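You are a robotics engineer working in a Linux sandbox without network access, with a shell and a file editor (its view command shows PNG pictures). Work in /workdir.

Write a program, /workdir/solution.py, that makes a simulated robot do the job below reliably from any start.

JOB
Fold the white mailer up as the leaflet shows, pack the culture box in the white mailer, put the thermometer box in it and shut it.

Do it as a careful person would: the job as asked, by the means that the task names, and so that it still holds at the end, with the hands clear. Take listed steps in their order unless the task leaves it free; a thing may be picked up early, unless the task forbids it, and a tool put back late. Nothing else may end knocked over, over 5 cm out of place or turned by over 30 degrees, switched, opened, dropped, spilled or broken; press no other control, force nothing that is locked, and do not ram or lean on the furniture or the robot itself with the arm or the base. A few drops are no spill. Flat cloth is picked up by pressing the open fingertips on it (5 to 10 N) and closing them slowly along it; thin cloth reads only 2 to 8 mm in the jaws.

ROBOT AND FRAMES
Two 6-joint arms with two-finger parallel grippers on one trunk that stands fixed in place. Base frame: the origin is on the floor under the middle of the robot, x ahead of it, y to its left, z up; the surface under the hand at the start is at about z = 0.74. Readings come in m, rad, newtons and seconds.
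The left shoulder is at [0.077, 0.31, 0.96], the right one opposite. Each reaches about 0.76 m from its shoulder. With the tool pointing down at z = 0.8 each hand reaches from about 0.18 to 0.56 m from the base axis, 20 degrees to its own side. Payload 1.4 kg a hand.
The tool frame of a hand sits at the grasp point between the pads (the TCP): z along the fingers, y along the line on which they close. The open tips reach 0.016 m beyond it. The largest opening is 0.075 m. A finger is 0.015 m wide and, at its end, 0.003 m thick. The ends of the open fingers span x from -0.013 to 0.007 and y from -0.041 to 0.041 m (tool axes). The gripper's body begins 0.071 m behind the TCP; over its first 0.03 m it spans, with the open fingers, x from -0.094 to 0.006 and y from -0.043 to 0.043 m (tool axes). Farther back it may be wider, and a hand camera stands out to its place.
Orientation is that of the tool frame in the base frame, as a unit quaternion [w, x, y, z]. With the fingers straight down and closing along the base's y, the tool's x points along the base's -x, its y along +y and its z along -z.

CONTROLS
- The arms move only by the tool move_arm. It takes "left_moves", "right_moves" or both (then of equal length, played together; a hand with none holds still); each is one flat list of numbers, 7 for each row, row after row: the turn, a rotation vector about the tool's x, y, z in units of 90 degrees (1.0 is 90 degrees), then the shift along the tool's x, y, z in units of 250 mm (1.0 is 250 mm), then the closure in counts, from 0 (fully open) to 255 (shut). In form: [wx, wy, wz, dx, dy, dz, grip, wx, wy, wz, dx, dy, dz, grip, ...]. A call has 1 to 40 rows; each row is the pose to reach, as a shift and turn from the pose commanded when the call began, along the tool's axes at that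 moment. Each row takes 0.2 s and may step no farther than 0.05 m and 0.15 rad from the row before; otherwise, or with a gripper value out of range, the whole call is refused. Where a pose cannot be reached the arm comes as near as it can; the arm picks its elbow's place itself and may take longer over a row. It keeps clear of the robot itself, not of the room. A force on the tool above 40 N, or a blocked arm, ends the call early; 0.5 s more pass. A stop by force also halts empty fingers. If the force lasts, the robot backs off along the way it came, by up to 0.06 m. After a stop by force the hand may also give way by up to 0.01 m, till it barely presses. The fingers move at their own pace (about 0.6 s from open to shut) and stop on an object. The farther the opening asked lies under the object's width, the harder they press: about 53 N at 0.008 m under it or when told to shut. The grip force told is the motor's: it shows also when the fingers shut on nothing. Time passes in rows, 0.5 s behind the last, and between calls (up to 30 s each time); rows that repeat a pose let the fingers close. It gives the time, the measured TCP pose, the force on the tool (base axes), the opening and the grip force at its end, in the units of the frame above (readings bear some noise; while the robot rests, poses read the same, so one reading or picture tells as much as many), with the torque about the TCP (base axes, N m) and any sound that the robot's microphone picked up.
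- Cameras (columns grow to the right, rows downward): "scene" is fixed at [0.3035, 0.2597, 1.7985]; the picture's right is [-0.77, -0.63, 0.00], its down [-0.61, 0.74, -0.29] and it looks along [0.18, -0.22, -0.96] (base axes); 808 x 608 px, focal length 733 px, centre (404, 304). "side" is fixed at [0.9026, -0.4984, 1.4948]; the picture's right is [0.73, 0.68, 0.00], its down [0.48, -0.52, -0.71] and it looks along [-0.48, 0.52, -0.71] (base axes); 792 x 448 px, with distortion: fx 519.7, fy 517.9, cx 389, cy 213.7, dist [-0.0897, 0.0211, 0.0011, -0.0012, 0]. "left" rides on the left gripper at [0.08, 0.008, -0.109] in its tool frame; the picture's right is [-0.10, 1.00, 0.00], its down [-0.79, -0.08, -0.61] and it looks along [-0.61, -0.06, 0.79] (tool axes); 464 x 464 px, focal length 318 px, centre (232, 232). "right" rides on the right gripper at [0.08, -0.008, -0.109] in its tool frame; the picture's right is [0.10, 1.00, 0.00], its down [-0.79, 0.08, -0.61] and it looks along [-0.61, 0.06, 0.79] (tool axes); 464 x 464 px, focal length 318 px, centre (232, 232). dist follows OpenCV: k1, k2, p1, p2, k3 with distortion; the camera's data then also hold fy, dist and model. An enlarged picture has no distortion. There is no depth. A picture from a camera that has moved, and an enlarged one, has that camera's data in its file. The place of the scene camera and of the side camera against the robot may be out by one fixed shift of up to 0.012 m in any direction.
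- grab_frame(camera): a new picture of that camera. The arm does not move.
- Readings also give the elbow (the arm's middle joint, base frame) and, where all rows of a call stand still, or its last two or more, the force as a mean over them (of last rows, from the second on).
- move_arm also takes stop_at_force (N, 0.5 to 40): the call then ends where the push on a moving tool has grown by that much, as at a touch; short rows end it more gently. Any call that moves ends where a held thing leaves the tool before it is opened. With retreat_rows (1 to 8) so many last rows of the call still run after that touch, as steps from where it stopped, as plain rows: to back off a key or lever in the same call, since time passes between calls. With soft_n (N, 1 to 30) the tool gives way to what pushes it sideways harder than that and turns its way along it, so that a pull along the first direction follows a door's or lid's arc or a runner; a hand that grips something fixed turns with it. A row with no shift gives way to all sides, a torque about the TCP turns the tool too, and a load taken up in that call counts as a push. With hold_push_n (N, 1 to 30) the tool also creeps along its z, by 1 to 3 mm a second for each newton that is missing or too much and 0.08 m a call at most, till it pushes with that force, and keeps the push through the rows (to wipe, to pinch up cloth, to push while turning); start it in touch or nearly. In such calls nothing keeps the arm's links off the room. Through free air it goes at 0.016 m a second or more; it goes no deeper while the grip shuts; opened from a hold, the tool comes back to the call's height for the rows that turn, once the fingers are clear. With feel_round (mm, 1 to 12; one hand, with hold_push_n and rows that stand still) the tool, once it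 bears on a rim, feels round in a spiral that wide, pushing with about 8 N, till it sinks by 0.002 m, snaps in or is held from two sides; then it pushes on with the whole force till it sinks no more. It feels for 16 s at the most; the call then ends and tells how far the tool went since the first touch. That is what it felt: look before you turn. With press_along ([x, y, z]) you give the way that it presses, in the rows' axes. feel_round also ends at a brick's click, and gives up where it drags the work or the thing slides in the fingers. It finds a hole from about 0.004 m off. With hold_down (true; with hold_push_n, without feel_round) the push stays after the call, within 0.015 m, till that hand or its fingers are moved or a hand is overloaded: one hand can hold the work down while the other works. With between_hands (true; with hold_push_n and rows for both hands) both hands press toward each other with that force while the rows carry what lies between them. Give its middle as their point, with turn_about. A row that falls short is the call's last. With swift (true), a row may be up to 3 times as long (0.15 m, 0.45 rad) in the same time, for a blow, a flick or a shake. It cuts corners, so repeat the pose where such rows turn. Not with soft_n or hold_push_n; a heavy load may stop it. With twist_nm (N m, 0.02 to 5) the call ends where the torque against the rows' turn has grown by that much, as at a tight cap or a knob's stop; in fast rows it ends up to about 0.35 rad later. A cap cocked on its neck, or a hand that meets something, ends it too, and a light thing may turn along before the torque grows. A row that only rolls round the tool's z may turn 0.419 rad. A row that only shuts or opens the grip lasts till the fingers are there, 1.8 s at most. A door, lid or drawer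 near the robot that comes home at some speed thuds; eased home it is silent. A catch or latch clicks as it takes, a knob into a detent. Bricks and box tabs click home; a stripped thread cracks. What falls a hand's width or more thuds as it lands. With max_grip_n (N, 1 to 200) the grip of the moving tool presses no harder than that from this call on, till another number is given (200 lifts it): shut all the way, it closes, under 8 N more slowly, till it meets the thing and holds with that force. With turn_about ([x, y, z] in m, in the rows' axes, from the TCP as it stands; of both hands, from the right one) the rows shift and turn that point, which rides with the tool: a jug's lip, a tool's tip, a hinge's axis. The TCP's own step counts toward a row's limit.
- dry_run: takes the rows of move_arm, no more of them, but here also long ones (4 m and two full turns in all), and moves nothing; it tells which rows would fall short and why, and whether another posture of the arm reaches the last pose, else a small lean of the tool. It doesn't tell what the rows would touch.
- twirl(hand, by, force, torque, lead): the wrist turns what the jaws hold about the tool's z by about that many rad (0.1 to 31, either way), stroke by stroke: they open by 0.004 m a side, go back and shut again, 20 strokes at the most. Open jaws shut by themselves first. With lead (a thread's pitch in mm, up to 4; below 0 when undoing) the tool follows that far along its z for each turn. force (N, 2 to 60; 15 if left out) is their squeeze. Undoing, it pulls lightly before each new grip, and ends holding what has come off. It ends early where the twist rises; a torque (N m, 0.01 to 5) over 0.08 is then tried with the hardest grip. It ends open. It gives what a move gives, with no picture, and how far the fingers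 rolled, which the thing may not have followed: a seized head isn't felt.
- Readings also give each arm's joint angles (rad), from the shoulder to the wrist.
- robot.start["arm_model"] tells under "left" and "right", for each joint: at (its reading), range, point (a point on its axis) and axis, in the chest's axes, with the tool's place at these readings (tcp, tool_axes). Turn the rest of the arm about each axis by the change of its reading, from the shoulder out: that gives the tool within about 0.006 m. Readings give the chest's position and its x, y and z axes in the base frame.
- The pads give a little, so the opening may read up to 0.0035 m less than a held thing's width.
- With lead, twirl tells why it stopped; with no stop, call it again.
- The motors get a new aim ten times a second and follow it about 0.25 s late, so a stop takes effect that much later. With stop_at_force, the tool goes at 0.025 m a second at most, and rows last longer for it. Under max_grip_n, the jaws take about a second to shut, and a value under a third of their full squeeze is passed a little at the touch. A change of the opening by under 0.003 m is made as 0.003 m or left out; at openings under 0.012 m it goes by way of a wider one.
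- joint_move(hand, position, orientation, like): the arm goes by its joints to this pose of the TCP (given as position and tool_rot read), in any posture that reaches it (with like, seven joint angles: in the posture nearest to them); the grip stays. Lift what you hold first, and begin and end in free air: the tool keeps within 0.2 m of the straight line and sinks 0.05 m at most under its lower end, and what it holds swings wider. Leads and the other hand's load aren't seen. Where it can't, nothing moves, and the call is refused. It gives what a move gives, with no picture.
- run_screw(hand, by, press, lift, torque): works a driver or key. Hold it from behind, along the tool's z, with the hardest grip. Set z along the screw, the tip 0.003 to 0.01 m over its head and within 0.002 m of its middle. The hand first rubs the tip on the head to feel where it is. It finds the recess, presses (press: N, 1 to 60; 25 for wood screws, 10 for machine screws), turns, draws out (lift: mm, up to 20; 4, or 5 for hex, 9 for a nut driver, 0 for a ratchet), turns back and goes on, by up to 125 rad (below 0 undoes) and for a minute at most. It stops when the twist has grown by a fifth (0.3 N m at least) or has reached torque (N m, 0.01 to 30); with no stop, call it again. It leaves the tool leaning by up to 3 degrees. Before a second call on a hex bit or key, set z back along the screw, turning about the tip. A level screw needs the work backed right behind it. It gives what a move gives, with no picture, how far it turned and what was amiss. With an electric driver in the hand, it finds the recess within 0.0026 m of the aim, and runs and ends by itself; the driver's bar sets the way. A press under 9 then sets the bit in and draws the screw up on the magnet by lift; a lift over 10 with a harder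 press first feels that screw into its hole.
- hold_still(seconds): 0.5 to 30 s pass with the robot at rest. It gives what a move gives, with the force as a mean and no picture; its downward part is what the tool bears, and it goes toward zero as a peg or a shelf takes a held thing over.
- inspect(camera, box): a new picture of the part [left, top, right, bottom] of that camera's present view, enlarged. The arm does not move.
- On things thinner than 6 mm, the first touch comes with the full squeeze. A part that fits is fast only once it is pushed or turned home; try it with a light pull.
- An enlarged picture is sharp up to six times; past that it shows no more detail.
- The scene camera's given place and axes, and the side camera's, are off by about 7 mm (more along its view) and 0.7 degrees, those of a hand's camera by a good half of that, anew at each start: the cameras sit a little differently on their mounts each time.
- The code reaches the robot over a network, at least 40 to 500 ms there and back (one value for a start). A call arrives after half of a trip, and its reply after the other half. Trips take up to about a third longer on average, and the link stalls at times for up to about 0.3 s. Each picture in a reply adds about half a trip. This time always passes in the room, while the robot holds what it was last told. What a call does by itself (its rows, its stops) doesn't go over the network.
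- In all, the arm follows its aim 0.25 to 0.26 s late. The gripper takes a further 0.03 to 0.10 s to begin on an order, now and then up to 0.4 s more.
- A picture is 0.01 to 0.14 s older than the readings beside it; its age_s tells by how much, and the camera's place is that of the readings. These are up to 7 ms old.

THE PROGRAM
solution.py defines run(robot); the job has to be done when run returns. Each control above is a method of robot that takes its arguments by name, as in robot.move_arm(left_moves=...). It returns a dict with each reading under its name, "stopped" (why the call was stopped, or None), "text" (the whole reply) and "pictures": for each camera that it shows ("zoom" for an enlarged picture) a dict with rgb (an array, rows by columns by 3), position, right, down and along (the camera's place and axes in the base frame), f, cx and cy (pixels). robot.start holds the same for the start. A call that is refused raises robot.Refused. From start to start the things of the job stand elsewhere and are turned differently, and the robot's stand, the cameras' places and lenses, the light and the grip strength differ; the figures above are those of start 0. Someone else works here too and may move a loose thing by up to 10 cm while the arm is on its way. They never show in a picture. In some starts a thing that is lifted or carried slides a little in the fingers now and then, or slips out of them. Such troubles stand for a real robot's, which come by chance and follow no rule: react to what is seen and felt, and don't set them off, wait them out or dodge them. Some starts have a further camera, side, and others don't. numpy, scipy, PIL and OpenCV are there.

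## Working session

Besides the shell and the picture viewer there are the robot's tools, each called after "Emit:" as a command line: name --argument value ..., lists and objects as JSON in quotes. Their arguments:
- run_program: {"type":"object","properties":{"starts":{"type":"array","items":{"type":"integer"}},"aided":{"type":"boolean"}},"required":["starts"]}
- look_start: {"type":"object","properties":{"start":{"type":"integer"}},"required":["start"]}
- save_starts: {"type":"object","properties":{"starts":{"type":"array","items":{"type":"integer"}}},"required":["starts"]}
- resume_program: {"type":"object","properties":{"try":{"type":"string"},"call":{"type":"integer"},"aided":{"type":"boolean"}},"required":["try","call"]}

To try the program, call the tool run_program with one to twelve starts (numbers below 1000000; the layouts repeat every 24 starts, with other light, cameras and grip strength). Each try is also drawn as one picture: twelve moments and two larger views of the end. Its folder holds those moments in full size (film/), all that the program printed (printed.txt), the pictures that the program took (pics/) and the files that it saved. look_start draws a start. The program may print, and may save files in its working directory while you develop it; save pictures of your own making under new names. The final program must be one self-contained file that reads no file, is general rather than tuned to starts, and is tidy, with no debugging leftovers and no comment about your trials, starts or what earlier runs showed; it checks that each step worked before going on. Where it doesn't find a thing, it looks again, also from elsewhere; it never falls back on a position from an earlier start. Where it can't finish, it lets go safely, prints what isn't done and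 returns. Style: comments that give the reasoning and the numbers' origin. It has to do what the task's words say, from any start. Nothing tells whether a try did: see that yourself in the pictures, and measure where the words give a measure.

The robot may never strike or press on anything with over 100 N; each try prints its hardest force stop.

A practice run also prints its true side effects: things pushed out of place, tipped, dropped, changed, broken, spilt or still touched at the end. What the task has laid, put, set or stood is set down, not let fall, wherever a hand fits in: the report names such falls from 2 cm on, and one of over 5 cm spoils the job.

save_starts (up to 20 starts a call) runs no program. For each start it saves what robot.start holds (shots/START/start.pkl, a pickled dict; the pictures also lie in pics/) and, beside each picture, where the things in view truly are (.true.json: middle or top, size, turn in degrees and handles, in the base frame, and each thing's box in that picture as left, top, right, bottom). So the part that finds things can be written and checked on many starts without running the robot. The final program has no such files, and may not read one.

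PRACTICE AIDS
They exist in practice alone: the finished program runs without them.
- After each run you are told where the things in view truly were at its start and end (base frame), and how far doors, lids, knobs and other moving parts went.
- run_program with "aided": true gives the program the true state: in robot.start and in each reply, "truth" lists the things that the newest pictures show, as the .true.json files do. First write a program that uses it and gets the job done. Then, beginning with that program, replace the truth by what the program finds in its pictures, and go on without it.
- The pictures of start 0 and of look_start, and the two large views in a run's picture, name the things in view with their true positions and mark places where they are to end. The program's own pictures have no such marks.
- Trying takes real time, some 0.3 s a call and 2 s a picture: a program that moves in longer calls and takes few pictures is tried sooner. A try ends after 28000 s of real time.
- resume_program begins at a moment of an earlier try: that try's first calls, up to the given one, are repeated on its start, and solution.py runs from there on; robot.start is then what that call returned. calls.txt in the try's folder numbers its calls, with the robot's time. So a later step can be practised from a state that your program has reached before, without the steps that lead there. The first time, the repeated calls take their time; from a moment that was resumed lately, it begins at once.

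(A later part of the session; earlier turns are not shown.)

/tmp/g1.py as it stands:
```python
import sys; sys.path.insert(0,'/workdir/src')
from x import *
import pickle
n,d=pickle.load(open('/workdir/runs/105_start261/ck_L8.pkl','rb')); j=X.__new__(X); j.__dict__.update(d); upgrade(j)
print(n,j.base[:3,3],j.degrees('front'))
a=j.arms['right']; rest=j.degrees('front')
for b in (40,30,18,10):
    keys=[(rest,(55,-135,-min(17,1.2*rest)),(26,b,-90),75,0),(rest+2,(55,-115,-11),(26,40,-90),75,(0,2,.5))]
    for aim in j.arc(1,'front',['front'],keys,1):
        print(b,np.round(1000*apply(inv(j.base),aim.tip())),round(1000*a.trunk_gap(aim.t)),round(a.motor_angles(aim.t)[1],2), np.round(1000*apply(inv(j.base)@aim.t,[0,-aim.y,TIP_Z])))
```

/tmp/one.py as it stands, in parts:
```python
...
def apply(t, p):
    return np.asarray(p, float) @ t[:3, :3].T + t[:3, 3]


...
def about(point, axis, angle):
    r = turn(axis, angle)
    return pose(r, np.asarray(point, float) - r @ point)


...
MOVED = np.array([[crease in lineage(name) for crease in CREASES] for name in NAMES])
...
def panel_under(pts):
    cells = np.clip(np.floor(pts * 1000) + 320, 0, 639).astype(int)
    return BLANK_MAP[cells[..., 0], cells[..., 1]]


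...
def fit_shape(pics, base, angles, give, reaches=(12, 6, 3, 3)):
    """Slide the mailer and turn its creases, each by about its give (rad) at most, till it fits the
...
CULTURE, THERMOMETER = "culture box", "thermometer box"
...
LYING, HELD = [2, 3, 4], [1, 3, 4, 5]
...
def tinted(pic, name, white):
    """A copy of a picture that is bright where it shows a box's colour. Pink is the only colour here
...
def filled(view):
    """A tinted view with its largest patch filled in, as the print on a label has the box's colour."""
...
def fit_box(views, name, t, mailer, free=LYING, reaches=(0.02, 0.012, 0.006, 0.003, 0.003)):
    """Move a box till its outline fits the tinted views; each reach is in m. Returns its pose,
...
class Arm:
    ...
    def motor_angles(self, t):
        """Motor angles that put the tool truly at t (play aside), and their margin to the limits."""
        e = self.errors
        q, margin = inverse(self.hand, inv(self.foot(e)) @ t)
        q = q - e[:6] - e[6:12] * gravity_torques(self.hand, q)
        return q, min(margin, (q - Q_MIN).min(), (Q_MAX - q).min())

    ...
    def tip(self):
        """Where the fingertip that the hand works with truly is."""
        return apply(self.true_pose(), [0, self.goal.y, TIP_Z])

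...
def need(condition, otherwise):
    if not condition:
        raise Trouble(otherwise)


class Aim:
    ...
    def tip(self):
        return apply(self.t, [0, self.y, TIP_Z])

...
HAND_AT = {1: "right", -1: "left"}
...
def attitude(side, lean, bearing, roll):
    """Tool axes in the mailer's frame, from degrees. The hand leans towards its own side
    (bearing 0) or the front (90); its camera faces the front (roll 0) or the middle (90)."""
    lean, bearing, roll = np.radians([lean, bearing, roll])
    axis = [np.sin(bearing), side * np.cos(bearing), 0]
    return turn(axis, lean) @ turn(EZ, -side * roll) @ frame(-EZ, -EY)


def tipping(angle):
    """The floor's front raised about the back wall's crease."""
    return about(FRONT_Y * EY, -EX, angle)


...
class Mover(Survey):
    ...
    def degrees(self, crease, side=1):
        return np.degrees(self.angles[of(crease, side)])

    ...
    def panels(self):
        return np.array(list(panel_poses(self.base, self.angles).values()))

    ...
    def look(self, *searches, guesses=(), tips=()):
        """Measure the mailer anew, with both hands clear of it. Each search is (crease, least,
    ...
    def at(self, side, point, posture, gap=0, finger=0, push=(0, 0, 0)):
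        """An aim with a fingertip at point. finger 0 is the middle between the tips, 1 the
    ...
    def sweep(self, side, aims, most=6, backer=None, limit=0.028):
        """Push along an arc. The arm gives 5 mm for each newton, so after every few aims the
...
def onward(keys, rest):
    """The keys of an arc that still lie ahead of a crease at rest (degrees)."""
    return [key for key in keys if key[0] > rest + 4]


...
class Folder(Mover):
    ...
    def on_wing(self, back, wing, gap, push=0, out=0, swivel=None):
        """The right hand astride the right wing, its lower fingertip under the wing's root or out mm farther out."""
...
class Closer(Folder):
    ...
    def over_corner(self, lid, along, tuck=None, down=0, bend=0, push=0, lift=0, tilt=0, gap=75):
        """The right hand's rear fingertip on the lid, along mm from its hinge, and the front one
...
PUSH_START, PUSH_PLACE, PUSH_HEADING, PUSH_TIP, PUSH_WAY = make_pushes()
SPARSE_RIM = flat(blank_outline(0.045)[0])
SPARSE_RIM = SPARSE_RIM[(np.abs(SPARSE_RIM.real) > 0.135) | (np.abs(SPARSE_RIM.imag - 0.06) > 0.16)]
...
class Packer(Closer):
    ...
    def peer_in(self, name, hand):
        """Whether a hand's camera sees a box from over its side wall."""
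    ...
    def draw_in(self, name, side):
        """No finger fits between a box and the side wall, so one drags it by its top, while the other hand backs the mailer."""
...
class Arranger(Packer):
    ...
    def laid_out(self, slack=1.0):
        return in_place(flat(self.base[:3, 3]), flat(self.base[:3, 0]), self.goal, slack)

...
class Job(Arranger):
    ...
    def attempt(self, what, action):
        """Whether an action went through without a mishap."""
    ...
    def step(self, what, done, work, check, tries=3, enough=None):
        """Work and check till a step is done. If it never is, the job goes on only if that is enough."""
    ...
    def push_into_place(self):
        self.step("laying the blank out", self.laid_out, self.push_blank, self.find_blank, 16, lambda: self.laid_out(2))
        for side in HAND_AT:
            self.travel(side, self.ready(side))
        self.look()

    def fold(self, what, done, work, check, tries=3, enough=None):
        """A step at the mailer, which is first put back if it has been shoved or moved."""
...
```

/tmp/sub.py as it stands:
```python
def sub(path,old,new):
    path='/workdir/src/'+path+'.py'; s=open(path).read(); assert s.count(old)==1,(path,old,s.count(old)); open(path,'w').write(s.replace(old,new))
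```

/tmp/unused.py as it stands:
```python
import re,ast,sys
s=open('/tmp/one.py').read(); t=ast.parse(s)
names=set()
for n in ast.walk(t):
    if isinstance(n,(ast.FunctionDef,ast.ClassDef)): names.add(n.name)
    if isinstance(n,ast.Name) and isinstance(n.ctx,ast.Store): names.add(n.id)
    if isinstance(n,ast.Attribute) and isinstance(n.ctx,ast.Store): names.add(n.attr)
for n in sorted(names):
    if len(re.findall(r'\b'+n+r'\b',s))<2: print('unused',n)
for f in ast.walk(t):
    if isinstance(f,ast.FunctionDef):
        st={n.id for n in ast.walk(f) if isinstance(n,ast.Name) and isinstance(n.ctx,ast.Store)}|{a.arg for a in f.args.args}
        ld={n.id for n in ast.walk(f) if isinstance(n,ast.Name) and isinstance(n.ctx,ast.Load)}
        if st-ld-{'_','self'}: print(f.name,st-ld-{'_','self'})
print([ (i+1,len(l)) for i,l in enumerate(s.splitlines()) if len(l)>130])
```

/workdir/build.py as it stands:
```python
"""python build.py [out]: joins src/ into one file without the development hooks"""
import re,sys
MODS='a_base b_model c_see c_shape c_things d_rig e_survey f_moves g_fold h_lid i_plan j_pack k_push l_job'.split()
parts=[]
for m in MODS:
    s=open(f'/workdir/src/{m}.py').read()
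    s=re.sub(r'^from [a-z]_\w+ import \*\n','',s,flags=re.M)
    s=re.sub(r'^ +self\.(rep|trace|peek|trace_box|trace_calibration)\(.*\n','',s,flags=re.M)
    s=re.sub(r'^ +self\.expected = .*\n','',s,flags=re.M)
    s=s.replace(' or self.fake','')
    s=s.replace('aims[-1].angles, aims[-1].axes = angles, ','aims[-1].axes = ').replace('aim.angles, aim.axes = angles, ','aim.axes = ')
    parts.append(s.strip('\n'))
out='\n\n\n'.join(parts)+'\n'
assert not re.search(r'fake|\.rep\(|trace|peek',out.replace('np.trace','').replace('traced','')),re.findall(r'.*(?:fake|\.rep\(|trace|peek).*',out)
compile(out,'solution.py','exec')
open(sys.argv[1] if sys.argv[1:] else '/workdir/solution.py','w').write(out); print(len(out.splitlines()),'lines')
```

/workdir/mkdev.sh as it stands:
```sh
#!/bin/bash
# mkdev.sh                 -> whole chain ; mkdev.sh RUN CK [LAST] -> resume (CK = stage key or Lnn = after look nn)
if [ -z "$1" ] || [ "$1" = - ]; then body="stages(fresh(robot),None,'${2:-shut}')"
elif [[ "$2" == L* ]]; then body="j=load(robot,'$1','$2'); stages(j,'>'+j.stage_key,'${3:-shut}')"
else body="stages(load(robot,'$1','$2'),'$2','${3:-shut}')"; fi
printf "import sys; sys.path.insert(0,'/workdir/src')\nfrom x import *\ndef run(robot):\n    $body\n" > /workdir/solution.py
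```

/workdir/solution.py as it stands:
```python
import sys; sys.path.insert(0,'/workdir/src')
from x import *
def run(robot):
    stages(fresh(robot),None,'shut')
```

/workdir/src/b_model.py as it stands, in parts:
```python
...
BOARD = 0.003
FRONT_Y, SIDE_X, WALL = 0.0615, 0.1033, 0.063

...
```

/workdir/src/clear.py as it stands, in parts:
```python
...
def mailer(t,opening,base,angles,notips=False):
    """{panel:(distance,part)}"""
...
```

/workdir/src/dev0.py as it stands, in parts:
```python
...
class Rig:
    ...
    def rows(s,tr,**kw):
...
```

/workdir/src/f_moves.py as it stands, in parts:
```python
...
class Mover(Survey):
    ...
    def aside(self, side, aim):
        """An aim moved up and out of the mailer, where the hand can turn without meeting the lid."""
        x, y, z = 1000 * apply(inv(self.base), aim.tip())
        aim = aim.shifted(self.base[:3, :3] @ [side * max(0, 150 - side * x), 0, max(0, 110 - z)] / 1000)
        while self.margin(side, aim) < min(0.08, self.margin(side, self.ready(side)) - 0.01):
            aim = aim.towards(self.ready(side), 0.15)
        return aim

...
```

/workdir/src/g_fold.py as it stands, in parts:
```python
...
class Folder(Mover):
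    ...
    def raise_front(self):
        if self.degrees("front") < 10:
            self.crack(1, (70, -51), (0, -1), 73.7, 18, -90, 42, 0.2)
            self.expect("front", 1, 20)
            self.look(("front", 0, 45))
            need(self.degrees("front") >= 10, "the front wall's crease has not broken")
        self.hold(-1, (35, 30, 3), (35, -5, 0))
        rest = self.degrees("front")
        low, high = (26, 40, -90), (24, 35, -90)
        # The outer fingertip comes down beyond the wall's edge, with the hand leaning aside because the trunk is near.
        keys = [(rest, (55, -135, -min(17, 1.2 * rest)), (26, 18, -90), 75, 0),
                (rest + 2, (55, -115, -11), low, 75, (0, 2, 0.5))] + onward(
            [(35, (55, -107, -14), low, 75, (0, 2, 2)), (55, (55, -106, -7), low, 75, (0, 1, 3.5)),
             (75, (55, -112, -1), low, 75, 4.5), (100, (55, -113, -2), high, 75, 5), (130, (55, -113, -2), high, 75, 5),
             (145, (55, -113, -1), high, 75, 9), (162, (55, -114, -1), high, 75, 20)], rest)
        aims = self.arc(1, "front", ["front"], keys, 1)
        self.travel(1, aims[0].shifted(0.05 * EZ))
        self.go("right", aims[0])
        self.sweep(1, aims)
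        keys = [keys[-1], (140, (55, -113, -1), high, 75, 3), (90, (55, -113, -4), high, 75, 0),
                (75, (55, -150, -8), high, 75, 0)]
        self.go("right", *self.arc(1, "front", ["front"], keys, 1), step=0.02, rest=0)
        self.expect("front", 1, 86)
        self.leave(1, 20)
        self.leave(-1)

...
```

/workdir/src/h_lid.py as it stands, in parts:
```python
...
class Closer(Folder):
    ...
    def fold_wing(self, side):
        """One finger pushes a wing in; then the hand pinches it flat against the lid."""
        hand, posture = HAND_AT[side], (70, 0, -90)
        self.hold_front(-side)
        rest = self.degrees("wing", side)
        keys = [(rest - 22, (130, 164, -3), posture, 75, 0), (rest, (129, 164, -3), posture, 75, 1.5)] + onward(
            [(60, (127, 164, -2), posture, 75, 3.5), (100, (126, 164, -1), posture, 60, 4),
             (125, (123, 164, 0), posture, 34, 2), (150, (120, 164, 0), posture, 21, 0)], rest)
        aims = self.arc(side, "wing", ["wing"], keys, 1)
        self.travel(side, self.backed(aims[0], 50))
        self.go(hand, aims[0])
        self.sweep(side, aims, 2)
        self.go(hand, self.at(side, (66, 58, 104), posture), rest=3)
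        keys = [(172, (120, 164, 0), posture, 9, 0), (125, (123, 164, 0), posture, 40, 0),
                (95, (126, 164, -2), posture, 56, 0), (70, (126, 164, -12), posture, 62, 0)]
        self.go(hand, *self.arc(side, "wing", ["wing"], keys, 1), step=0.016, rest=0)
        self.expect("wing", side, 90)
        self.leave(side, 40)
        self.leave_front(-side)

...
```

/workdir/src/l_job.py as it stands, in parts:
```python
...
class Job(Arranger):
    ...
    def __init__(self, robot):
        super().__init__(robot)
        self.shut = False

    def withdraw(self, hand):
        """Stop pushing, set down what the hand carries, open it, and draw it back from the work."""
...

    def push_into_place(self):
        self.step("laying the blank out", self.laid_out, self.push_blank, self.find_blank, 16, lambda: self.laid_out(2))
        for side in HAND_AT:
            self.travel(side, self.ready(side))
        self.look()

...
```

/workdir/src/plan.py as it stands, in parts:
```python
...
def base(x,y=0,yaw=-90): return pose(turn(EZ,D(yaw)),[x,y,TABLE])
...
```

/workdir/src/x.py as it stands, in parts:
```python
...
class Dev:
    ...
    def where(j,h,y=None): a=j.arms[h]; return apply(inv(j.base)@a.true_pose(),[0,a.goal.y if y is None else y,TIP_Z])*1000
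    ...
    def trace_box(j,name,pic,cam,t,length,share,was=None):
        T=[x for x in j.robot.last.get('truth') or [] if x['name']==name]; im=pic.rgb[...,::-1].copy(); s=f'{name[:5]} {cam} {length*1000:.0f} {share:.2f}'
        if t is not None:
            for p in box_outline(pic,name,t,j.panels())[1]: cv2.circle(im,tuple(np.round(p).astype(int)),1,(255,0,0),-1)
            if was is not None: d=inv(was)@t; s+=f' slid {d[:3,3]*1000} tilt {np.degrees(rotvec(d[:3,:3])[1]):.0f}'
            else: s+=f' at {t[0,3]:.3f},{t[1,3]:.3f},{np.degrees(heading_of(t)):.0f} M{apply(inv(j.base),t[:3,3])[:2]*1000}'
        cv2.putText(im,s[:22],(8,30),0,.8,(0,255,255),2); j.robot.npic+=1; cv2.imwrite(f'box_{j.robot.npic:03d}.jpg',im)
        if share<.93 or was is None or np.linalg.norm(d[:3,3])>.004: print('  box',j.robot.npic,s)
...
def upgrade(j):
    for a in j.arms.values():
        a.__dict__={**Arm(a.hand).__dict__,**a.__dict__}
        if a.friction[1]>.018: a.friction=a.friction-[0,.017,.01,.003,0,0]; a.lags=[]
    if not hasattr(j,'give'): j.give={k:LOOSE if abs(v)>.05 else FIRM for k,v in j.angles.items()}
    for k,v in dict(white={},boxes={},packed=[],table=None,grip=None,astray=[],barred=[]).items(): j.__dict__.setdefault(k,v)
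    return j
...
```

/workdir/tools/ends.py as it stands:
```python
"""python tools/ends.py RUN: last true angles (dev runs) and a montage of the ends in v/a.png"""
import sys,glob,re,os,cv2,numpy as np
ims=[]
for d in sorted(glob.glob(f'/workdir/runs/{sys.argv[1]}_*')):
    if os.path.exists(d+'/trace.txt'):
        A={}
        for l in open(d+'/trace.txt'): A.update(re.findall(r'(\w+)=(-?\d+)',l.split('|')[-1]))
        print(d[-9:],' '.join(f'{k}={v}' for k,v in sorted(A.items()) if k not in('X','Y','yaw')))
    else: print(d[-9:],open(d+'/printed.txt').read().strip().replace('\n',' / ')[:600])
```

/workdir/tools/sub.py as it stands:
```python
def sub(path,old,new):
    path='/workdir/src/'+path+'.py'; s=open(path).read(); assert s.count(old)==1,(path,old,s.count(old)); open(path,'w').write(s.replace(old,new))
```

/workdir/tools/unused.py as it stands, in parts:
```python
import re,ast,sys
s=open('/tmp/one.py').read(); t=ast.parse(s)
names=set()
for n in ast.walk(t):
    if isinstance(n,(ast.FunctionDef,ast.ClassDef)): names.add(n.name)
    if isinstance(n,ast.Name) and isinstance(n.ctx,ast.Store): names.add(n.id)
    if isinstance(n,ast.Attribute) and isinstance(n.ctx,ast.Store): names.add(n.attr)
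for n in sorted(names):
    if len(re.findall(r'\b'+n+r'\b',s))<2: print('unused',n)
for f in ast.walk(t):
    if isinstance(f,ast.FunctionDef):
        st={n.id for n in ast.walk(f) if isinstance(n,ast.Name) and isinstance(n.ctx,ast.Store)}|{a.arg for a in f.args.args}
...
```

View /workdir/runs/111_start1001/look_006.jpg

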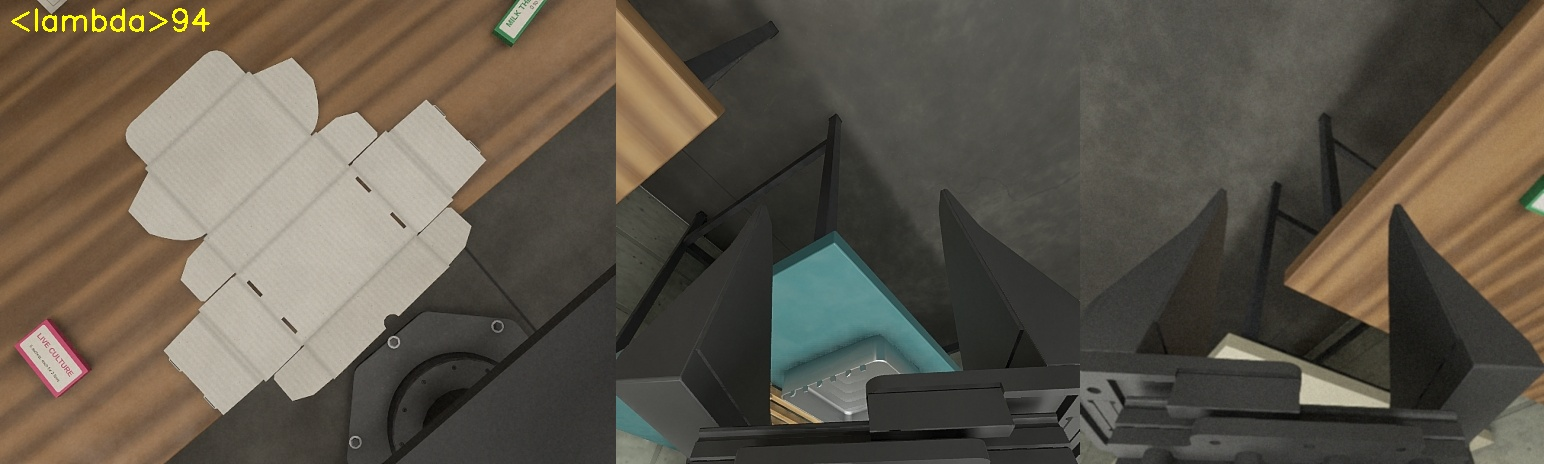

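```bash
cd /workdir; cp -r src bak/src_111; cat > /tmp/e4.py <<'E'
import sys; sys.path.insert(0,'/tmp')
from sub import sub
sub('l_job','''        self.shut = False

    def withdraw''','''        self.folding = self.shut = False

    def withdraw''')
sub('l_job','''        if self.degrees("front") < 10:
            self.draw_back''','''        if not self.folding:
            self.draw_back''')
sub('l_job','''    def push_into_place(self):
        self.step("laying the blank out", self.laid_out, self.push_blank, self.find_blank, 16, lambda: self.laid_out(2))
''','''    def push_into_place(self):
        self.folding = False
        self.step("laying the blank out", self.laid_out, self.push_blank, self.find_blank, 16, lambda: self.laid_out(2))
        self.folding = True
''')
sub('h_lid','''        keys = [(rest - 22, (130, 164, -3), posture, 75, 0), (rest, (129, 164, -3), posture, 75, 1.5)] + onward(
            [(60, (127, 164, -2), posture, 75, 3.5), (100, (126, 164, -1), posture, 60, 4),
             (125, (123, 164, 0), posture, 34, 2), (150, (120, 164, 0), posture, 21, 0)], rest)
''','''        # The lid gives by some 7 mm, which shortens the lever; so the push leans towards the wing's edge.
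        keys = [(rest - 22, (131, 164, -3), posture, 75, 0), (rest, (131, 164, -3), posture, 75, 1.5)] + onward(
            [(30, (134, 164, -2), posture, 75, (0.8, 0, 3.6)), (60, (133, 164, -2), posture, 75, (1.2, 0, 4)),
             (100, (127, 164, -1), posture, 60, (0.5, 0, 4)), (125, (123, 164, 0), posture, 34, 2),
             (150, (120, 164, 0), posture, 21, 0)], rest)
''')
sub('b_model','FRONT_Y, SIDE_X, WALL = 0.0615, 0.1033, 0.063','FRONT_Y, SIDE_X = 0.0615, 0.1033')
sub('f_moves','''        x, y, z = 1000 * apply(inv(self.base), aim.tip())''','''        x, _, z = 1000 * apply(inv(self.base), aim.tip())''')
sub('x','''grip=None,astray=[]''','''grip=None,folding=j.__dict__.get('stage_key') not in('survey',None),astray=[]''')
E
python /tmp/e4.py; ./mkdev.sh 111 L39
```

```text
(no output)
```

Emit:
resume_program --try "111_start1003" --call 611 --aided true

```text
start 1003: the program ran to its end; ended at 1205 s after 66 calls; force stops 1, the hardest at 40 N; side effects: none; picture: runs/112_start1003/film.png
truly, at the start (base frame, m): white mailer middle [0.446, -0.119, 0.741], turned -64.0 degrees; culture box middle [0.323, 0.18, 0.749], turned 35.0 degrees; white mailer inside top [0.449, -0.117, 0.743], turned -64.0 degrees; thermometer box middle [0.462, -0.49, 0.749], turned -5.0 degrees; white mailer left front ear middle [0.308, -0.043, 0.741], turned to -0.0 degrees (shut 90.0, open 0.0); white mailer left inner wall middle [0.358, 0.066, 0.741], turned to 0.0 degrees (shut 90.0, open 0.0); white mailer left wall top middle [0.372, 0.035, 0.741], turned to 0.0 degrees (shut 90.0, open 0.0); white mailer left outer wall middle [0.387, 0.003, 0.741], turned to 0.0 degrees (shut 90.0, open 0.0); white mailer front wall middle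 [0.362, -0.159, 0.741], turned to 0.0 degrees (shut 90.0, open 0.0); white mailer left back ear middle [0.473, 0.036, 0.741], turned to 0.0 degrees (shut 90.0, open 0.0); white mailer back wall middle [0.53, -0.078, 0.741], turned to -0.0 degrees (shut 90.0, open 0.0); white mailer left lid wing middle [0.563, 0.065, 0.741], turned to 0.0 degrees (shut 90.0, open 0.0); white mailer right front ear middle [0.418, -0.273, 0.741], turned to -0.0 degrees (shut 90.0, open 0.0); white mailer right outer wall middle [0.504, -0.24, 0.741], turned to 0.0 degrees (shut 90.0, open 0.0); white mailer lid middle [0.612, -0.039, 0.741], turned to -0.0 degrees (shut 90.0, open 0.0); white mailer right back ear middle [0.583, -0.194, 0.741], turned to 0.0 degrees (shut 90.0, open 0.0)
truly, at the end (base frame, m): white mailer middle [0.37, -0.096, 0.741], turned -115.0 degrees; culture box middle [0.411, -0.079, 0.752], turned -116.0 degrees; white mailer inside top [0.374, -0.098, 0.743], turned -115.0 degrees; thermometer box middle [0.347, -0.101, 0.752], turned 69.0 degrees; white mailer right lid wing middle [0.364, -0.194, 0.865], turned to 92.3 degrees (shut 90.0, open 0.0); white mailer right wall top middle [0.327, -0.186, 0.805], turned to 80.5 degrees (shut 90.0, open 0.0); white mailer right outer wall middle [0.326, -0.189, 0.773], turned to 89.6 degrees (shut 90.0, open 0.0); white mailer right inner wall middle [0.329, -0.183, 0.775], turned to 98.7 degrees (shut 90.0, open 0.0); white mailer right front ear middle [0.297, -0.172, 0.772], turned to 89.6 degrees (shut 90.0, open 0.0); white mailer right back ear middle [0.358, -0.201, 0.772], turned to 89.6 degrees (shut 90.0, open 0.0); white mailer tuck flap middle [0.401, -0.11, 0.936], turned to 63.8 degrees (shut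 90.0, open 0.0); white mailer lid middle [0.425, -0.122, 0.864], turned to 0.9 degrees (shut 90.0, open 0.0); white mailer left lid wing middle [0.474, -0.018, 0.865], turned to 0.9 degrees (shut 90.0, open 0.0); white mailer left wall top middle [0.413, -0.006, 0.805], turned to 80.5 degrees (shut 90.0, open 0.0); white mailer left front ear middle [0.383, 0.009, 0.772], turned to 89.6 degrees (shut 90.0, open 0.0); white mailer left outer wall middle [0.415, -0.003, 0.773], turned to 89.6 degrees (shut 90.0, open 0.0)
truly, parts that move: white mailer left front ear turns from 90 (shut) to 0 (open) degrees: -0 at the start, -75.8 to 164.8 on the way, 89.6 at the end; white mailer left inner wall turns from 90 (shut) to 0 (open) degrees: 0 at the start, 0 to 111.1 on the way, 98.8 at the end; white mailer left wall top turns from 90 (shut) to 0 (open) degrees: 0 at the start, -0.7 to 99.2 on the way, 80.5 at the end; white mailer left outer wall turns from 90 (shut) to 0 (open) degrees: 0 at the start, 0 to 90.5 on the way, 89.6 at the end; white mailer front wall turns from 90 (shut) to 0 (open) degrees: 0 at the start, 0 to 160.6 on the way, 90.3 at the end; white mailer left back ear turns from 90 (shut) to 0 (open) degrees: 0 at the start, -45.2 to 166.8 on the way, 89.6 at the end; white mailer back wall turns from 90 (shut) to 0 (open) degrees: -0 at the start, -0 to 152.2 on the way, 90.3 at the end; white mailer left lid wing turns from 90 (shut) to 0 (open) degrees: 0 at the start, -0.3 to 1.6 on the way, 0.9 at the end
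look 1 c615 | 0.78 moved 0,-0,0.0 
  box 2 cultu right 168 1.00 at 0.416,0.081,88 M[-91.   29.9]
  box 3 therm left 256 1.00 at 0.367,-0.069,83 M[ 60.8 -10.9]
look 4 c640 | 0.81 moved 4,10,-6.6 
  box 5 cultu right 120 0.75 at 0.433,0.073,79 M[-92.7  26.7]
  box 6 cultu left 130 0.76 at 0.436,-0.056,161 M[34.5 51.8]
While making room for the wings: the culture box is not to be seen
!! reach 0.05 ('left', 4) of 5 call 650
look 7 c661 | 0.82 moved 39,1,-7.1 tuck=68(64!)
  box 8 cultu right 116 0.71 at 0.436,0.031,72 M[-93.7  24.2]
  box 9 cultu left 123 0.70 at 0.421,-0.102,155 M[37.3 48.1]
While making room for the wings: the culture box is not to be seen
STOPPED in folding the tuck and the wings : the outcome of making room for the wings cannot be seen ['fold_flaps:123', 'fold:89', 'step:56', 'need:139']
```

```bash
cd /workdir; grep -E "fold_wing" runs/112_start1003/trace.txt | cut -c1-150
```

```text
(no output)
```

```bash
cd /workdir; cat > /tmp/e5.py <<'E'
import sys; sys.path.insert(0,'/tmp')
from sub import sub
sub('l_job','''    def fold_flaps(self):
        self.attempt("looking into the mailer", self.look_inside)
        self.fold("making room for the wings", lambda: not self.astray, lambda: self.draw_in(*self.astray[0]),
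                  self.look_inside, 4, lambda: True)
''','''    def make_room(self):
        """A box against a side wall may keep a wing out. That is not sure, so the job goes on in any case."""
        def check():
            if not self.attempt("looking into the mailer", self.look_inside):
                self.look()

        check()
        self.fold("making room for the wings", lambda: not self.astray, lambda: self.draw_in(*self.astray[0]),
                  check, 4, lambda: True)

    def fold_flaps(self):
''')
sub('l_job','''                ("folding the tuck and the wings", self.fold_flaps), ("shutting the lid", self.close)]''','''                ("making room for the wings", self.make_room), ("folding the tuck and the wings", self.fold_flaps),
                ("shutting the lid", self.close)]''')
sub('x',"'therm','flaps'","'therm','room','flaps'")
E
python /tmp/e5.py; ./mkdev.sh 111 L39
```

```text
(no output)
```

Emit:
resume_program --try "111_start1003" --call 611 --aided true

```text
start 1003: the program ran to its end; ended at 1205 s after 66 calls; force stops 0; side effects: none; picture: runs/113_start1003/film.png
truly, at the start (base frame, m): white mailer middle [0.446, -0.119, 0.741], turned -64.0 degrees; culture box middle [0.323, 0.18, 0.749], turned 35.0 degrees; white mailer inside top [0.449, -0.117, 0.743], turned -64.0 degrees; thermometer box middle [0.462, -0.49, 0.749], turned -5.0 degrees; white mailer left front ear middle [0.308, -0.043, 0.741], turned to -0.0 degrees (shut 90.0, open 0.0); white mailer left inner wall middle [0.358, 0.066, 0.741], turned to 0.0 degrees (shut 90.0, open 0.0); white mailer left wall top middle [0.372, 0.035, 0.741], turned to 0.0 degrees (shut 90.0, open 0.0); white mailer left outer wall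 middle [0.387, 0.003, 0.741], turned to 0.0 degrees (shut 90.0, open 0.0); white mailer front wall middle [0.362, -0.159, 0.741], turned to 0.0 degrees (shut 90.0, open 0.0); white mailer left back ear middle [0.473, 0.036, 0.741], turned to 0.0 degrees (shut 90.0, open 0.0); white mailer back wall middle [0.53, -0.078, 0.741], turned to -0.0 degrees (shut 90.0, open 0.0); white mailer left lid wing middle [0.563, 0.065, 0.741], turned to 0.0 degrees (shut 90.0, open 0.0); white mailer right front ear middle [0.418, -0.273, 0.741], turned to -0.0 degrees (shut 90.0, open 0.0); white mailer right outer wall middle [0.504, -0.24, 0.741], turned to 0.0 degrees (shut 90.0, open 0.0); white mailer lid middle [0.612, -0.039, 0.741], turned to -0.0 degrees (shut 90.0, open 0.0); white mailer right back ear middle [0.583, -0.194, 0.741], turned to 0.0 degrees (shut 90.0, open 0.0)
truly, at the end (base frame, m): white mailer middle [0.38, -0.011, 0.741], turned -94.0 degrees; culture box middle [0.41, 0.02, 0.752], turned -95.0 degrees; white mailer inside top [0.384, -0.011, 0.743], turned -94.0 degrees; thermometer box middle [0.362, -0.018, 0.752], turned 87.0 degrees
truly, parts that move: white mailer left front ear turns from 90 (shut) to 0 (open) degrees: -0 at the start, -0 to 90.9 on the way, 89.5 at the end; white mailer left inner wall turns from 90 (shut) to 0 (open) degrees: 0 at the start, 0 to 99 on the way, 98.9 at the end; white mailer left wall top turns from 90 (shut) to 0 (open) degrees: 0 at the start, 0 to 80.3 on the way, 80.3 at the end; white mailer left outer wall turns from 90 (shut) to 0 (open) degrees: 0 at the start, 0 to 90.5 on the way, 89.6 at the end; white mailer front wall turns from 90 (shut) to 0 (open) degrees: 0 at the start, 0 to 91.2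 on the way, 89.3 at the end; white mailer left back ear turns from 90 (shut) to 0 (open) degrees: 0 at the start, 0 to 90.9 on the way, 89.6 at the end; white mailer back wall turns from 90 (shut) to 0 (open) degrees: -0 at the start, -0 to 91.2 on the way, 90.9 at the end; white mailer left lid wing turns from 90 (shut) to 0 (open) degrees: 0 at the start, 0 to 172 on the way, 92.9 at the end
look 1 c643 | 0.78 moved -0,-1,-0.4 lid=-5(-1!) tuck=68(63!) wL=93
checkpoint flaps call 643 t 1142.2
pressed r [  3.9 -42.7  63.5] miss [ 8.9 -1.1 -0.7] F [ 2.8 -0.8 17.8] w 74.8 0.1
look 2 c676 | 0.87 moved 1,1,0.0 lid=90 tuck=88
checkpoint shut call 677 t 1204.4
```

```bash
cd /workdir; grep -E "fold_wing" runs/113_start1003/trace.txt | cut -c1-150
```

```text
617 fold_wing70 l[-175,82,117] m[-2,-1,-3] p[0,0,0] F[1,-4,0] w75/0 | 
618 fold_wing71 l[-127,82,102] m[-1,-1,-1] p[0,0,0] F[-2,4,-0] w75/0 | 
619 fold_wing72 l[-128,76,101] m[0,-3,-2] p[-0,-0,0] F[-1,3,-0] w75/0 | 
620 fold_wing72 l[-129,64,103] m[2,-4,-1] p[-0,-1,0] F[-1,3,-1] w75/0 | 
621 fold_wing72 l[-131,55,104] m[1,-3,0] p[-0,-2,1] F[-1,4,-1] w75/0 | lid=2 wL=8
622 fold_wing72 l[-130,44,106] m[0,-2,1] p[0,-3,1] F[-3,4,-2] w74/0 | lid=4 wL=15
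623 fold_wing72 l[-128,38,105] m[-4,0,-0] p[1,-3,0] F[-5,5,-2] w74/0 | wL=24
624 fold_wing72 l[-116,27,105] m[0,-3,-1] p[3,-2,0] F[-4,4,-1] w74/0 | wL=53
625 fold_wing72 l[-108,33,109] m[-1,5,2] p[3,-1,-0] F[-4,4,-1] w69/0 | wL=59
626 fold_wing72 l[-101,37,107] m[-4,10,0] p[4,-0,-0] F[-6,5,-0] w65/0 | lid=6 wL=66
627 fold_wing72 l[-88,29,102] m[0,-1,-4] p[4,-0,-1] F[-3,2,-1] w59/0 | lid=-0 wL=104
628 fold_wing72 l[-84,33,104] m[-2,-0,-2] p[2,0,0] F[-3,2,-1] w47/0 | wL=113
629 fold_wing72 l[-79,39,103] m[-3,1,-2] p[2,1,0] F[-3,2,-2] w34/0 | back=89 lid=-2 wL=124
630 fold_wing72 l[-74,44,105] m[-3,1,-1] p[1,1,0] F[-2,-2,0] w27/1 | wL=136
631 fold_wing72 l[-72,48,105] m[-3,-1,-0] p[1,0,0] F[-2,-4,2] w21/0 | wL=144
632 fold_wing72 l[-71,48,104] m[-2,-1,-1] p[2,0,-0] F[-2,-5,1] w21/0 | wL=146
633 fold_wing73 l[-70,59,104] m[-4,1,-0] p[0,0,0] F[-4,3,1] w5/60 | lid=0 wL=172
634 fold_wing76 l[-117,37,105] m[-0,1,-1] p[0,0,0] F[2,-2,1] w62/0 | lid=-1 wL=93
```

```bash
cd /workdir; cat > /tmp/e6.py <<'E'
import sys; sys.path.insert(0,'/tmp')
from sub import sub
sub('h_lid','(60, (133, 164, -2), posture, 75, (1.2, 0, 4))','(60, (132, 164, -2), posture, 75, (1.6, 0, 4))')
sub('h_lid','(100, (127, 164, -1), posture, 60, (0.5, 0, 4))','(100, (128, 164, -1), posture, 60, (1.3, 0, 4))')
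E
python /tmp/e6.py; python build.py /tmp/one.py; python /tmp/unused.py; awk 'length>125{print NR": "$0}' /tmp/one.py | wc -l;  awk 'length>120' /tmp/one.py | wc -l; grep -h -E "^(While|STOPPED|!!)" runs/111*/printed.txt | cut -c1-60 | sed 's/[0-9]\+/N/g' | sort | uniq -c
```

```text
2659 lines
unused run
sits_well {'length'}
[(1108, 135), (1399, 134), (1782, 135), (1972, 133), (2630, 148)]
18
35
      1 !! clearance N ('cam', 'plate', N) of N call N
      1 !! reach -N.N ('right', N) of N call N
      1 While folding a side wall: stopped in row N (right hand): th
      1 While lifting the lid: the wing's crease has not broken
      1 While raising the front wall: stopped in row N (right hand)
```

```bash
cd /workdir; awk 'length>124{print NR": "$0}' /tmp/one.py | cut -c1-160
```

```text
545:     return np.c_[pts, np.zeros(len(pts))], np.c_[out, np.zeros(len(pts))], owner, ~kin[owner, panel_under(pts + 0.002 * out)]
615:             ways[:, 0], ways[:, 1:3], ways[:, 3:count] = swings[:, 0], base[:3, :2].T, swings[:, 1:] * MOVED[owner][..., None]
685:     strength = np.minimum(r - g - 0.15, 2.5 * (b - g + 0.08)) if name == CULTURE else np.minimum(g - r, 2.5 * (g - b - 0.05))
885:             axes = [way * aim.t[:3, k] for k in ((1, 0) if aim.gap < 0.001 and not self.carrying else (1,)) for way in (1, -1)]
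886:             best = max([best] + [self.motor_angles(about(aim.tip(), axis, angle) @ aim.t) for axis in axes], key=lambda b: b[1])
1108:             return hands + holders, [np.vstack([row, *(self.arms[hand].sent for hand in holders)]) for row in rows[k:k + 1] + rows[k:]]
1399:             starts = [(base, start) for start in starts] + [(base @ tipping(a), {**self.angles, "back": a}) for a in np.radians(tips)]
1400:             best = max((fit_shape(pics, *start, self.give, (20, 12, 6, 3, 3)) for start in starts), key=lambda fit: fit.score)
1643:         aim = self.at(1, 1000 * apply(flap, [0.102, 0.19, 0]) + out * lid[:, 0], flap[:3, :3] @ attitude(1, 90, swivel, swivel),
1665:         self.sweep(1, [self.on_wing(a, np.interp(a - rest, (0, 35), (wing, 20)), 8, np.interp(a, (0, 15, 25, 40), (0.3, 3, 3, 2)))
1782:             keys = [((90, 55, 66), (183, -18, -1), (62, 17, 0), 34, (3, 0, 0)), ((90, 70, 55), near, (36, 37, 0), 26, (3, 0, 1)), over]
1972:             self.over_corner(a, along, push=push) for a, along, push in [(75, 92, 3), (80, 97, 3.5), (85, 100, 4), (90, 102, 5)]], 4)
2054:             radii.append(np.maximum.accumulate(np.where((r > 0.19) & (r < np.where(outwards > 0.3, 0.47, 0.57)), r, np.inf), 2))
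2100: HAND_POINTS = np.concatenate([np.linspace(part[i], part[k], 12) for part in hand_parts(OPEN) for i in range(8) for k in range(i)])
2251:         """The aim that puts a box at t, or tipped to the mailer's front by some degrees with its lowest corner at that height."""
2363:                 need(self.peer_in(name, HAND_AT[-side]) or self.peer_in(name, HAND_AT[side]), "the %s is not to be seen" % name)
2371:         """No finger fits between a box and the side wall, so one drags it by its top, while the other hand backs the mailer."""
2428:             pts.append((place + heading * (PUSH_PLACE[k, :j + 1, None] + PUSH_HEADING[k, :j + 1, None] * SPARSE_RIM)).ravel())
2577:                 self.step("putting the mailer back", lambda: self.laid_out(1.2), self.drag_mailer, self.look, 2, lambda: True)
2630:         shape = self.look(("lid", -5, 92), guesses=[{"lid": lid, "tuck": tuck} for lid, tuck in ((55, 55), (55, 66), (55, 97), (25, 66), (10, 66))])
```

```bash
cd /workdir; cat > /tmp/e7.py <<'E'
import sys; sys.path.insert(0,'/tmp')
from sub import sub
sub('c_shape','''    return np.c_[pts, np.zeros(len(pts))], np.c_[out, np.zeros(len(pts))], owner, ~kin[owner, panel_under(pts + 0.002 * out)]''','''    cut = ~kin[owner, panel_under(pts + 0.002 * out)]
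    return np.c_[pts, np.zeros(len(pts))], np.c_[out, np.zeros(len(pts))], owner, cut''')
sub('c_shape','''            ways[:, 0], ways[:, 1:3], ways[:, 3:count] = swings[:, 0], base[:3, :2].T, swings[:, 1:] * MOVED[owner][..., None]''','''            ways[:, 0], ways[:, 1:3] = swings[:, 0], base[:3, :2].T
            ways[:, 3:count] = swings[:, 1:] * MOVED[owner][..., None]''')
sub('c_things','''    strength = np.minimum(r - g - 0.15, 2.5 * (b - g + 0.08)) if name == CULTURE else np.minimum(g - r, 2.5 * (g - b - 0.05))
''','''    if name == CULTURE:
        strength = np.minimum(r - g - 0.15, 2.5 * (b - g + 0.08))
    else:
        strength = np.minimum(g - r, 2.5 * (g - b - 0.05))
''')
sub('d_rig','''        best = self.motor_angles(aim.t)
        for angle''','''        best = self.motor_angles(aim.t)
        axes = aim.t[:3, [1, 0] if aim.gap < 0.001 and not self.carrying else [1]].T
        for angle''')
sub('d_rig','''            axes = [way * aim.t[:3, k] for k in ((1, 0) if aim.gap < 0.001 and not self.carrying else (1,)) for way in (1, -1)]
            best = max([best] + [self.motor_angles(about(aim.tip(), axis, angle) @ aim.t) for axis in axes], key=lambda b: b[1])
''','''            tilts = [about(aim.tip(), axis, way * angle) for axis in axes for way in (1, -1)]
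            best = max([best] + [self.motor_angles(tilt @ aim.t) for tilt in tilts], key=lambda b: b[1])
''')
sub('d_rig','''            k = int(row.group(1)) - 1
            return hands + holders, [np.vstack([row, *(self.arms[hand].sent for hand in holders)]) for row in rows[k:k + 1] + rows[k:]]
''','''            k, held = int(row.group(1)) - 1, [self.arms[hand].sent for hand in holders]
            return hands + holders, [np.vstack([row, *held]) for row in rows[k:k + 1] + rows[k:]]
''')
sub('f_moves','''            starts = [self.angles] + [{**self.angles, **{c: np.radians(v) for c, v in g.items()}} for g in guesses]
            starts = [(base, start) for start in starts] + [(base @ tipping(a), {**self.angles, "back": a}) for a in np.radians(tips)]
            best = max((fit_shape(pics, *start, self.give, (20, 12, 6, 3, 3)) for start in starts), key=lambda fit: fit.score)
''','''            starts = [(base, {**self.angles, **{c: np.radians(v) for c, v in g.items()}}) for g in [{}, *guesses]]
            starts += [(base @ tipping(a), {**self.angles, "back": a}) for a in np.radians(tips)]
            fits = [fit_shape(pics, *start, self.give, (20, 12, 6, 3, 3)) for start in starts]
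            best = max(fits, key=lambda fit: fit.score)
''')
sub('g_fold','''        aim = self.at(1, 1000 * apply(flap, [0.102, 0.19, 0]) + out * lid[:, 0], flap[:3, :3] @ attitude(1, 90, swivel, swivel),
                      gap, -1, push * lid[:, 2])''','''        aim = self.at(1, 1000 * apply(flap, [0.102, 0.19, 0]) + out * lid[:, 0],
                      flap[:3, :3] @ attitude(1, 90, swivel, swivel), gap, -1, push * lid[:, 2])''')
sub('g_fold','''        self.sweep(1, [self.on_wing(a, np.interp(a - rest, (0, 35), (wing, 20)), 8, np.interp(a, (0, 15, 25, 40), (0.3, 3, 3, 2)))
''','''        self.sweep(1, [self.on_wing(a, np.interp(a - rest, (0, 35), (wing, 20)), 8,
                                    np.interp(a, (0, 15, 25, 40), (0.3, 3, 3, 2)))
''')
sub('g_fold','''(62, 17, 0), 34, (3, 0, 0)), ((90, 70, 55)''','''(62, 17, 0), 34, (3, 0, 0)),
                    ((90, 70, 55)''')
sub('h_lid','''        self.sweep(1, [self.over_corner(74, 89, push=3, tilt=28, gap=41)] + [
            self.over_corner(a, along, push=push) for a, along, push in [(75, 92, 3), (80, 97, 3.5), (85, 100, 4), (90, 102, 5)]], 4)
''','''        home = [(75, 92, 3), (80, 97, 3.5), (85, 100, 4), (90, 102, 5)]
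        self.sweep(1, [self.over_corner(74, 89, push=3, tilt=28, gap=41)]
                   + [self.over_corner(a, along, push=push) for a, along, push in home], 4)
''')
sub('i_plan','''            outwards = (ways * np.conj(tips - shoulder)).real / r
            radii.append(np.maximum.accumulate(np.where((r > 0.19) & (r < np.where(outwards > 0.3, 0.47, 0.57)), r, np.inf), 2))
''','''            reach = np.where((ways * np.conj(tips - shoulder)).real / r > 0.3, 0.47, 0.57)
            radii.append(np.maximum.accumulate(np.where((r > 0.19) & (r < reach), r, np.inf), 2))
''')
sub('j_pack','''HAND_POINTS = np.concatenate([np.linspace(part[i], part[k], 12) for part in hand_parts(OPEN) for i in range(8) for k in range(i)])''','''HAND_POINTS = np.concatenate([np.linspace(part[i], part[k], 12)
                              for part in hand_parts(OPEN) for i in range(8) for k in range(i)])''')
sub('j_pack','''        """The aim that puts a box at t, or tipped to the mailer's front by some degrees with its lowest corner at that height."""''','''        """The aim that puts a box at t, or tipped to the mailer's front (degrees) with its lowest corner as low."""''')
sub('j_pack','''                need(self.peer_in(name, HAND_AT[-side]) or self.peer_in(name, HAND_AT[side]), "the %s is not to be seen" % name)''','''                need(any(self.peer_in(name, HAND_AT[s]) for s in (-side, side)), "the %s is not to be seen" % name)''')
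sub('j_pack','''        """No finger fits between a box and the side wall, so one drags it by its top, while the other hand backs the mailer."""''','''        """No finger fits between a box and the side wall, so one drags it by its top; the other hand backs the mailer."""''')
sub('k_push','''            pts.append((place + heading * (PUSH_PLACE[k, :j + 1, None] + PUSH_HEADING[k, :j + 1, None] * SPARSE_RIM)).ravel())''','''            rims = PUSH_PLACE[k, :j + 1, None] + PUSH_HEADING[k, :j + 1, None] * SPARSE_RIM
            pts.append(place + heading * rims.ravel())''')
sub('l_job','''self.drag_mailer, self.look, 2, lambda: True)''','''self.drag_mailer, self.look,
                          2, lambda: True)''')
sub('l_job','''        shape = self.look(("lid", -5, 92), guesses=[{"lid": lid, "tuck": tuck} for lid, tuck in ((55, 55), (55, 66), (55, 97), (25, 66), (10, 66))])''','''        sprung = (55, 55), (55, 66), (55, 97), (25, 66), (10, 66)
        shape = self.look(("lid", -5, 92), guesses=[{"lid": lid, "tuck": tuck} for lid, tuck in sprung])''')
sub('j_pack','''        t, length, share = fit_box([filled(tinted(pic, name, self.white[hand]))], name, nominal, self.panels(), HELD)
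        self.trace_box(name, pic, "held", t, length, share, nominal)''','''        t, _, share = fit_box([filled(tinted(pic, name, self.white[hand]))], name, nominal, self.panels(), HELD)
        self.trace_box(name, pic, "held", t, _, share, nominal)''')
sub('j_pack','''# ---------------------------------------------------------------- the boxes
''','''# ------------------------------------------------------- handling the boxes
''')
sub('g_fold','''def onward(''','''# ------------------------------------------------------- folding the mailer
def onward(''')
sub('k_push','''# With the floor's middle here''','''# ------------------------------------------------------ laying the work out
# With the floor's middle here''')
E
python /tmp/e7.py; python build.py; cp solution.py /tmp/one.py; python /tmp/unused.py; python -c "
import time; t=time.time(); import solution; print(time.time()-t)"; grep -n -i -E "\b(start [0-9]|run [0-9]|trial|tried|debug|earlier)" solution.py | cut -c1-140; python /tmp/g1.py | head -3; cp solution.py bak/solution_114.py
```

```text
2675 lines
unused run
[]
0.5014088153839111
652:        tried = np.radians(np.arange(low, high + 1, 1.5 if crease in ("back", "lid") else 3))
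653:        scores = np.array([Shape(self.pics, self.base, {**self.angles, crease: a}, 3).score for a in tried])
656:        fits = [fit_shape(self.pics, self.base, {**self.angles, crease: tried[i]}, give) for i in peaks[:2]]
150 [ 0.4 -0.   0.7] 10.594603961015302
40 [  55. -136.    1.] -11 0.5 [ 59. -61.  23.]
40 [  55. -116.    1.] 9 0.54 [ 59. -41.  23.]
```

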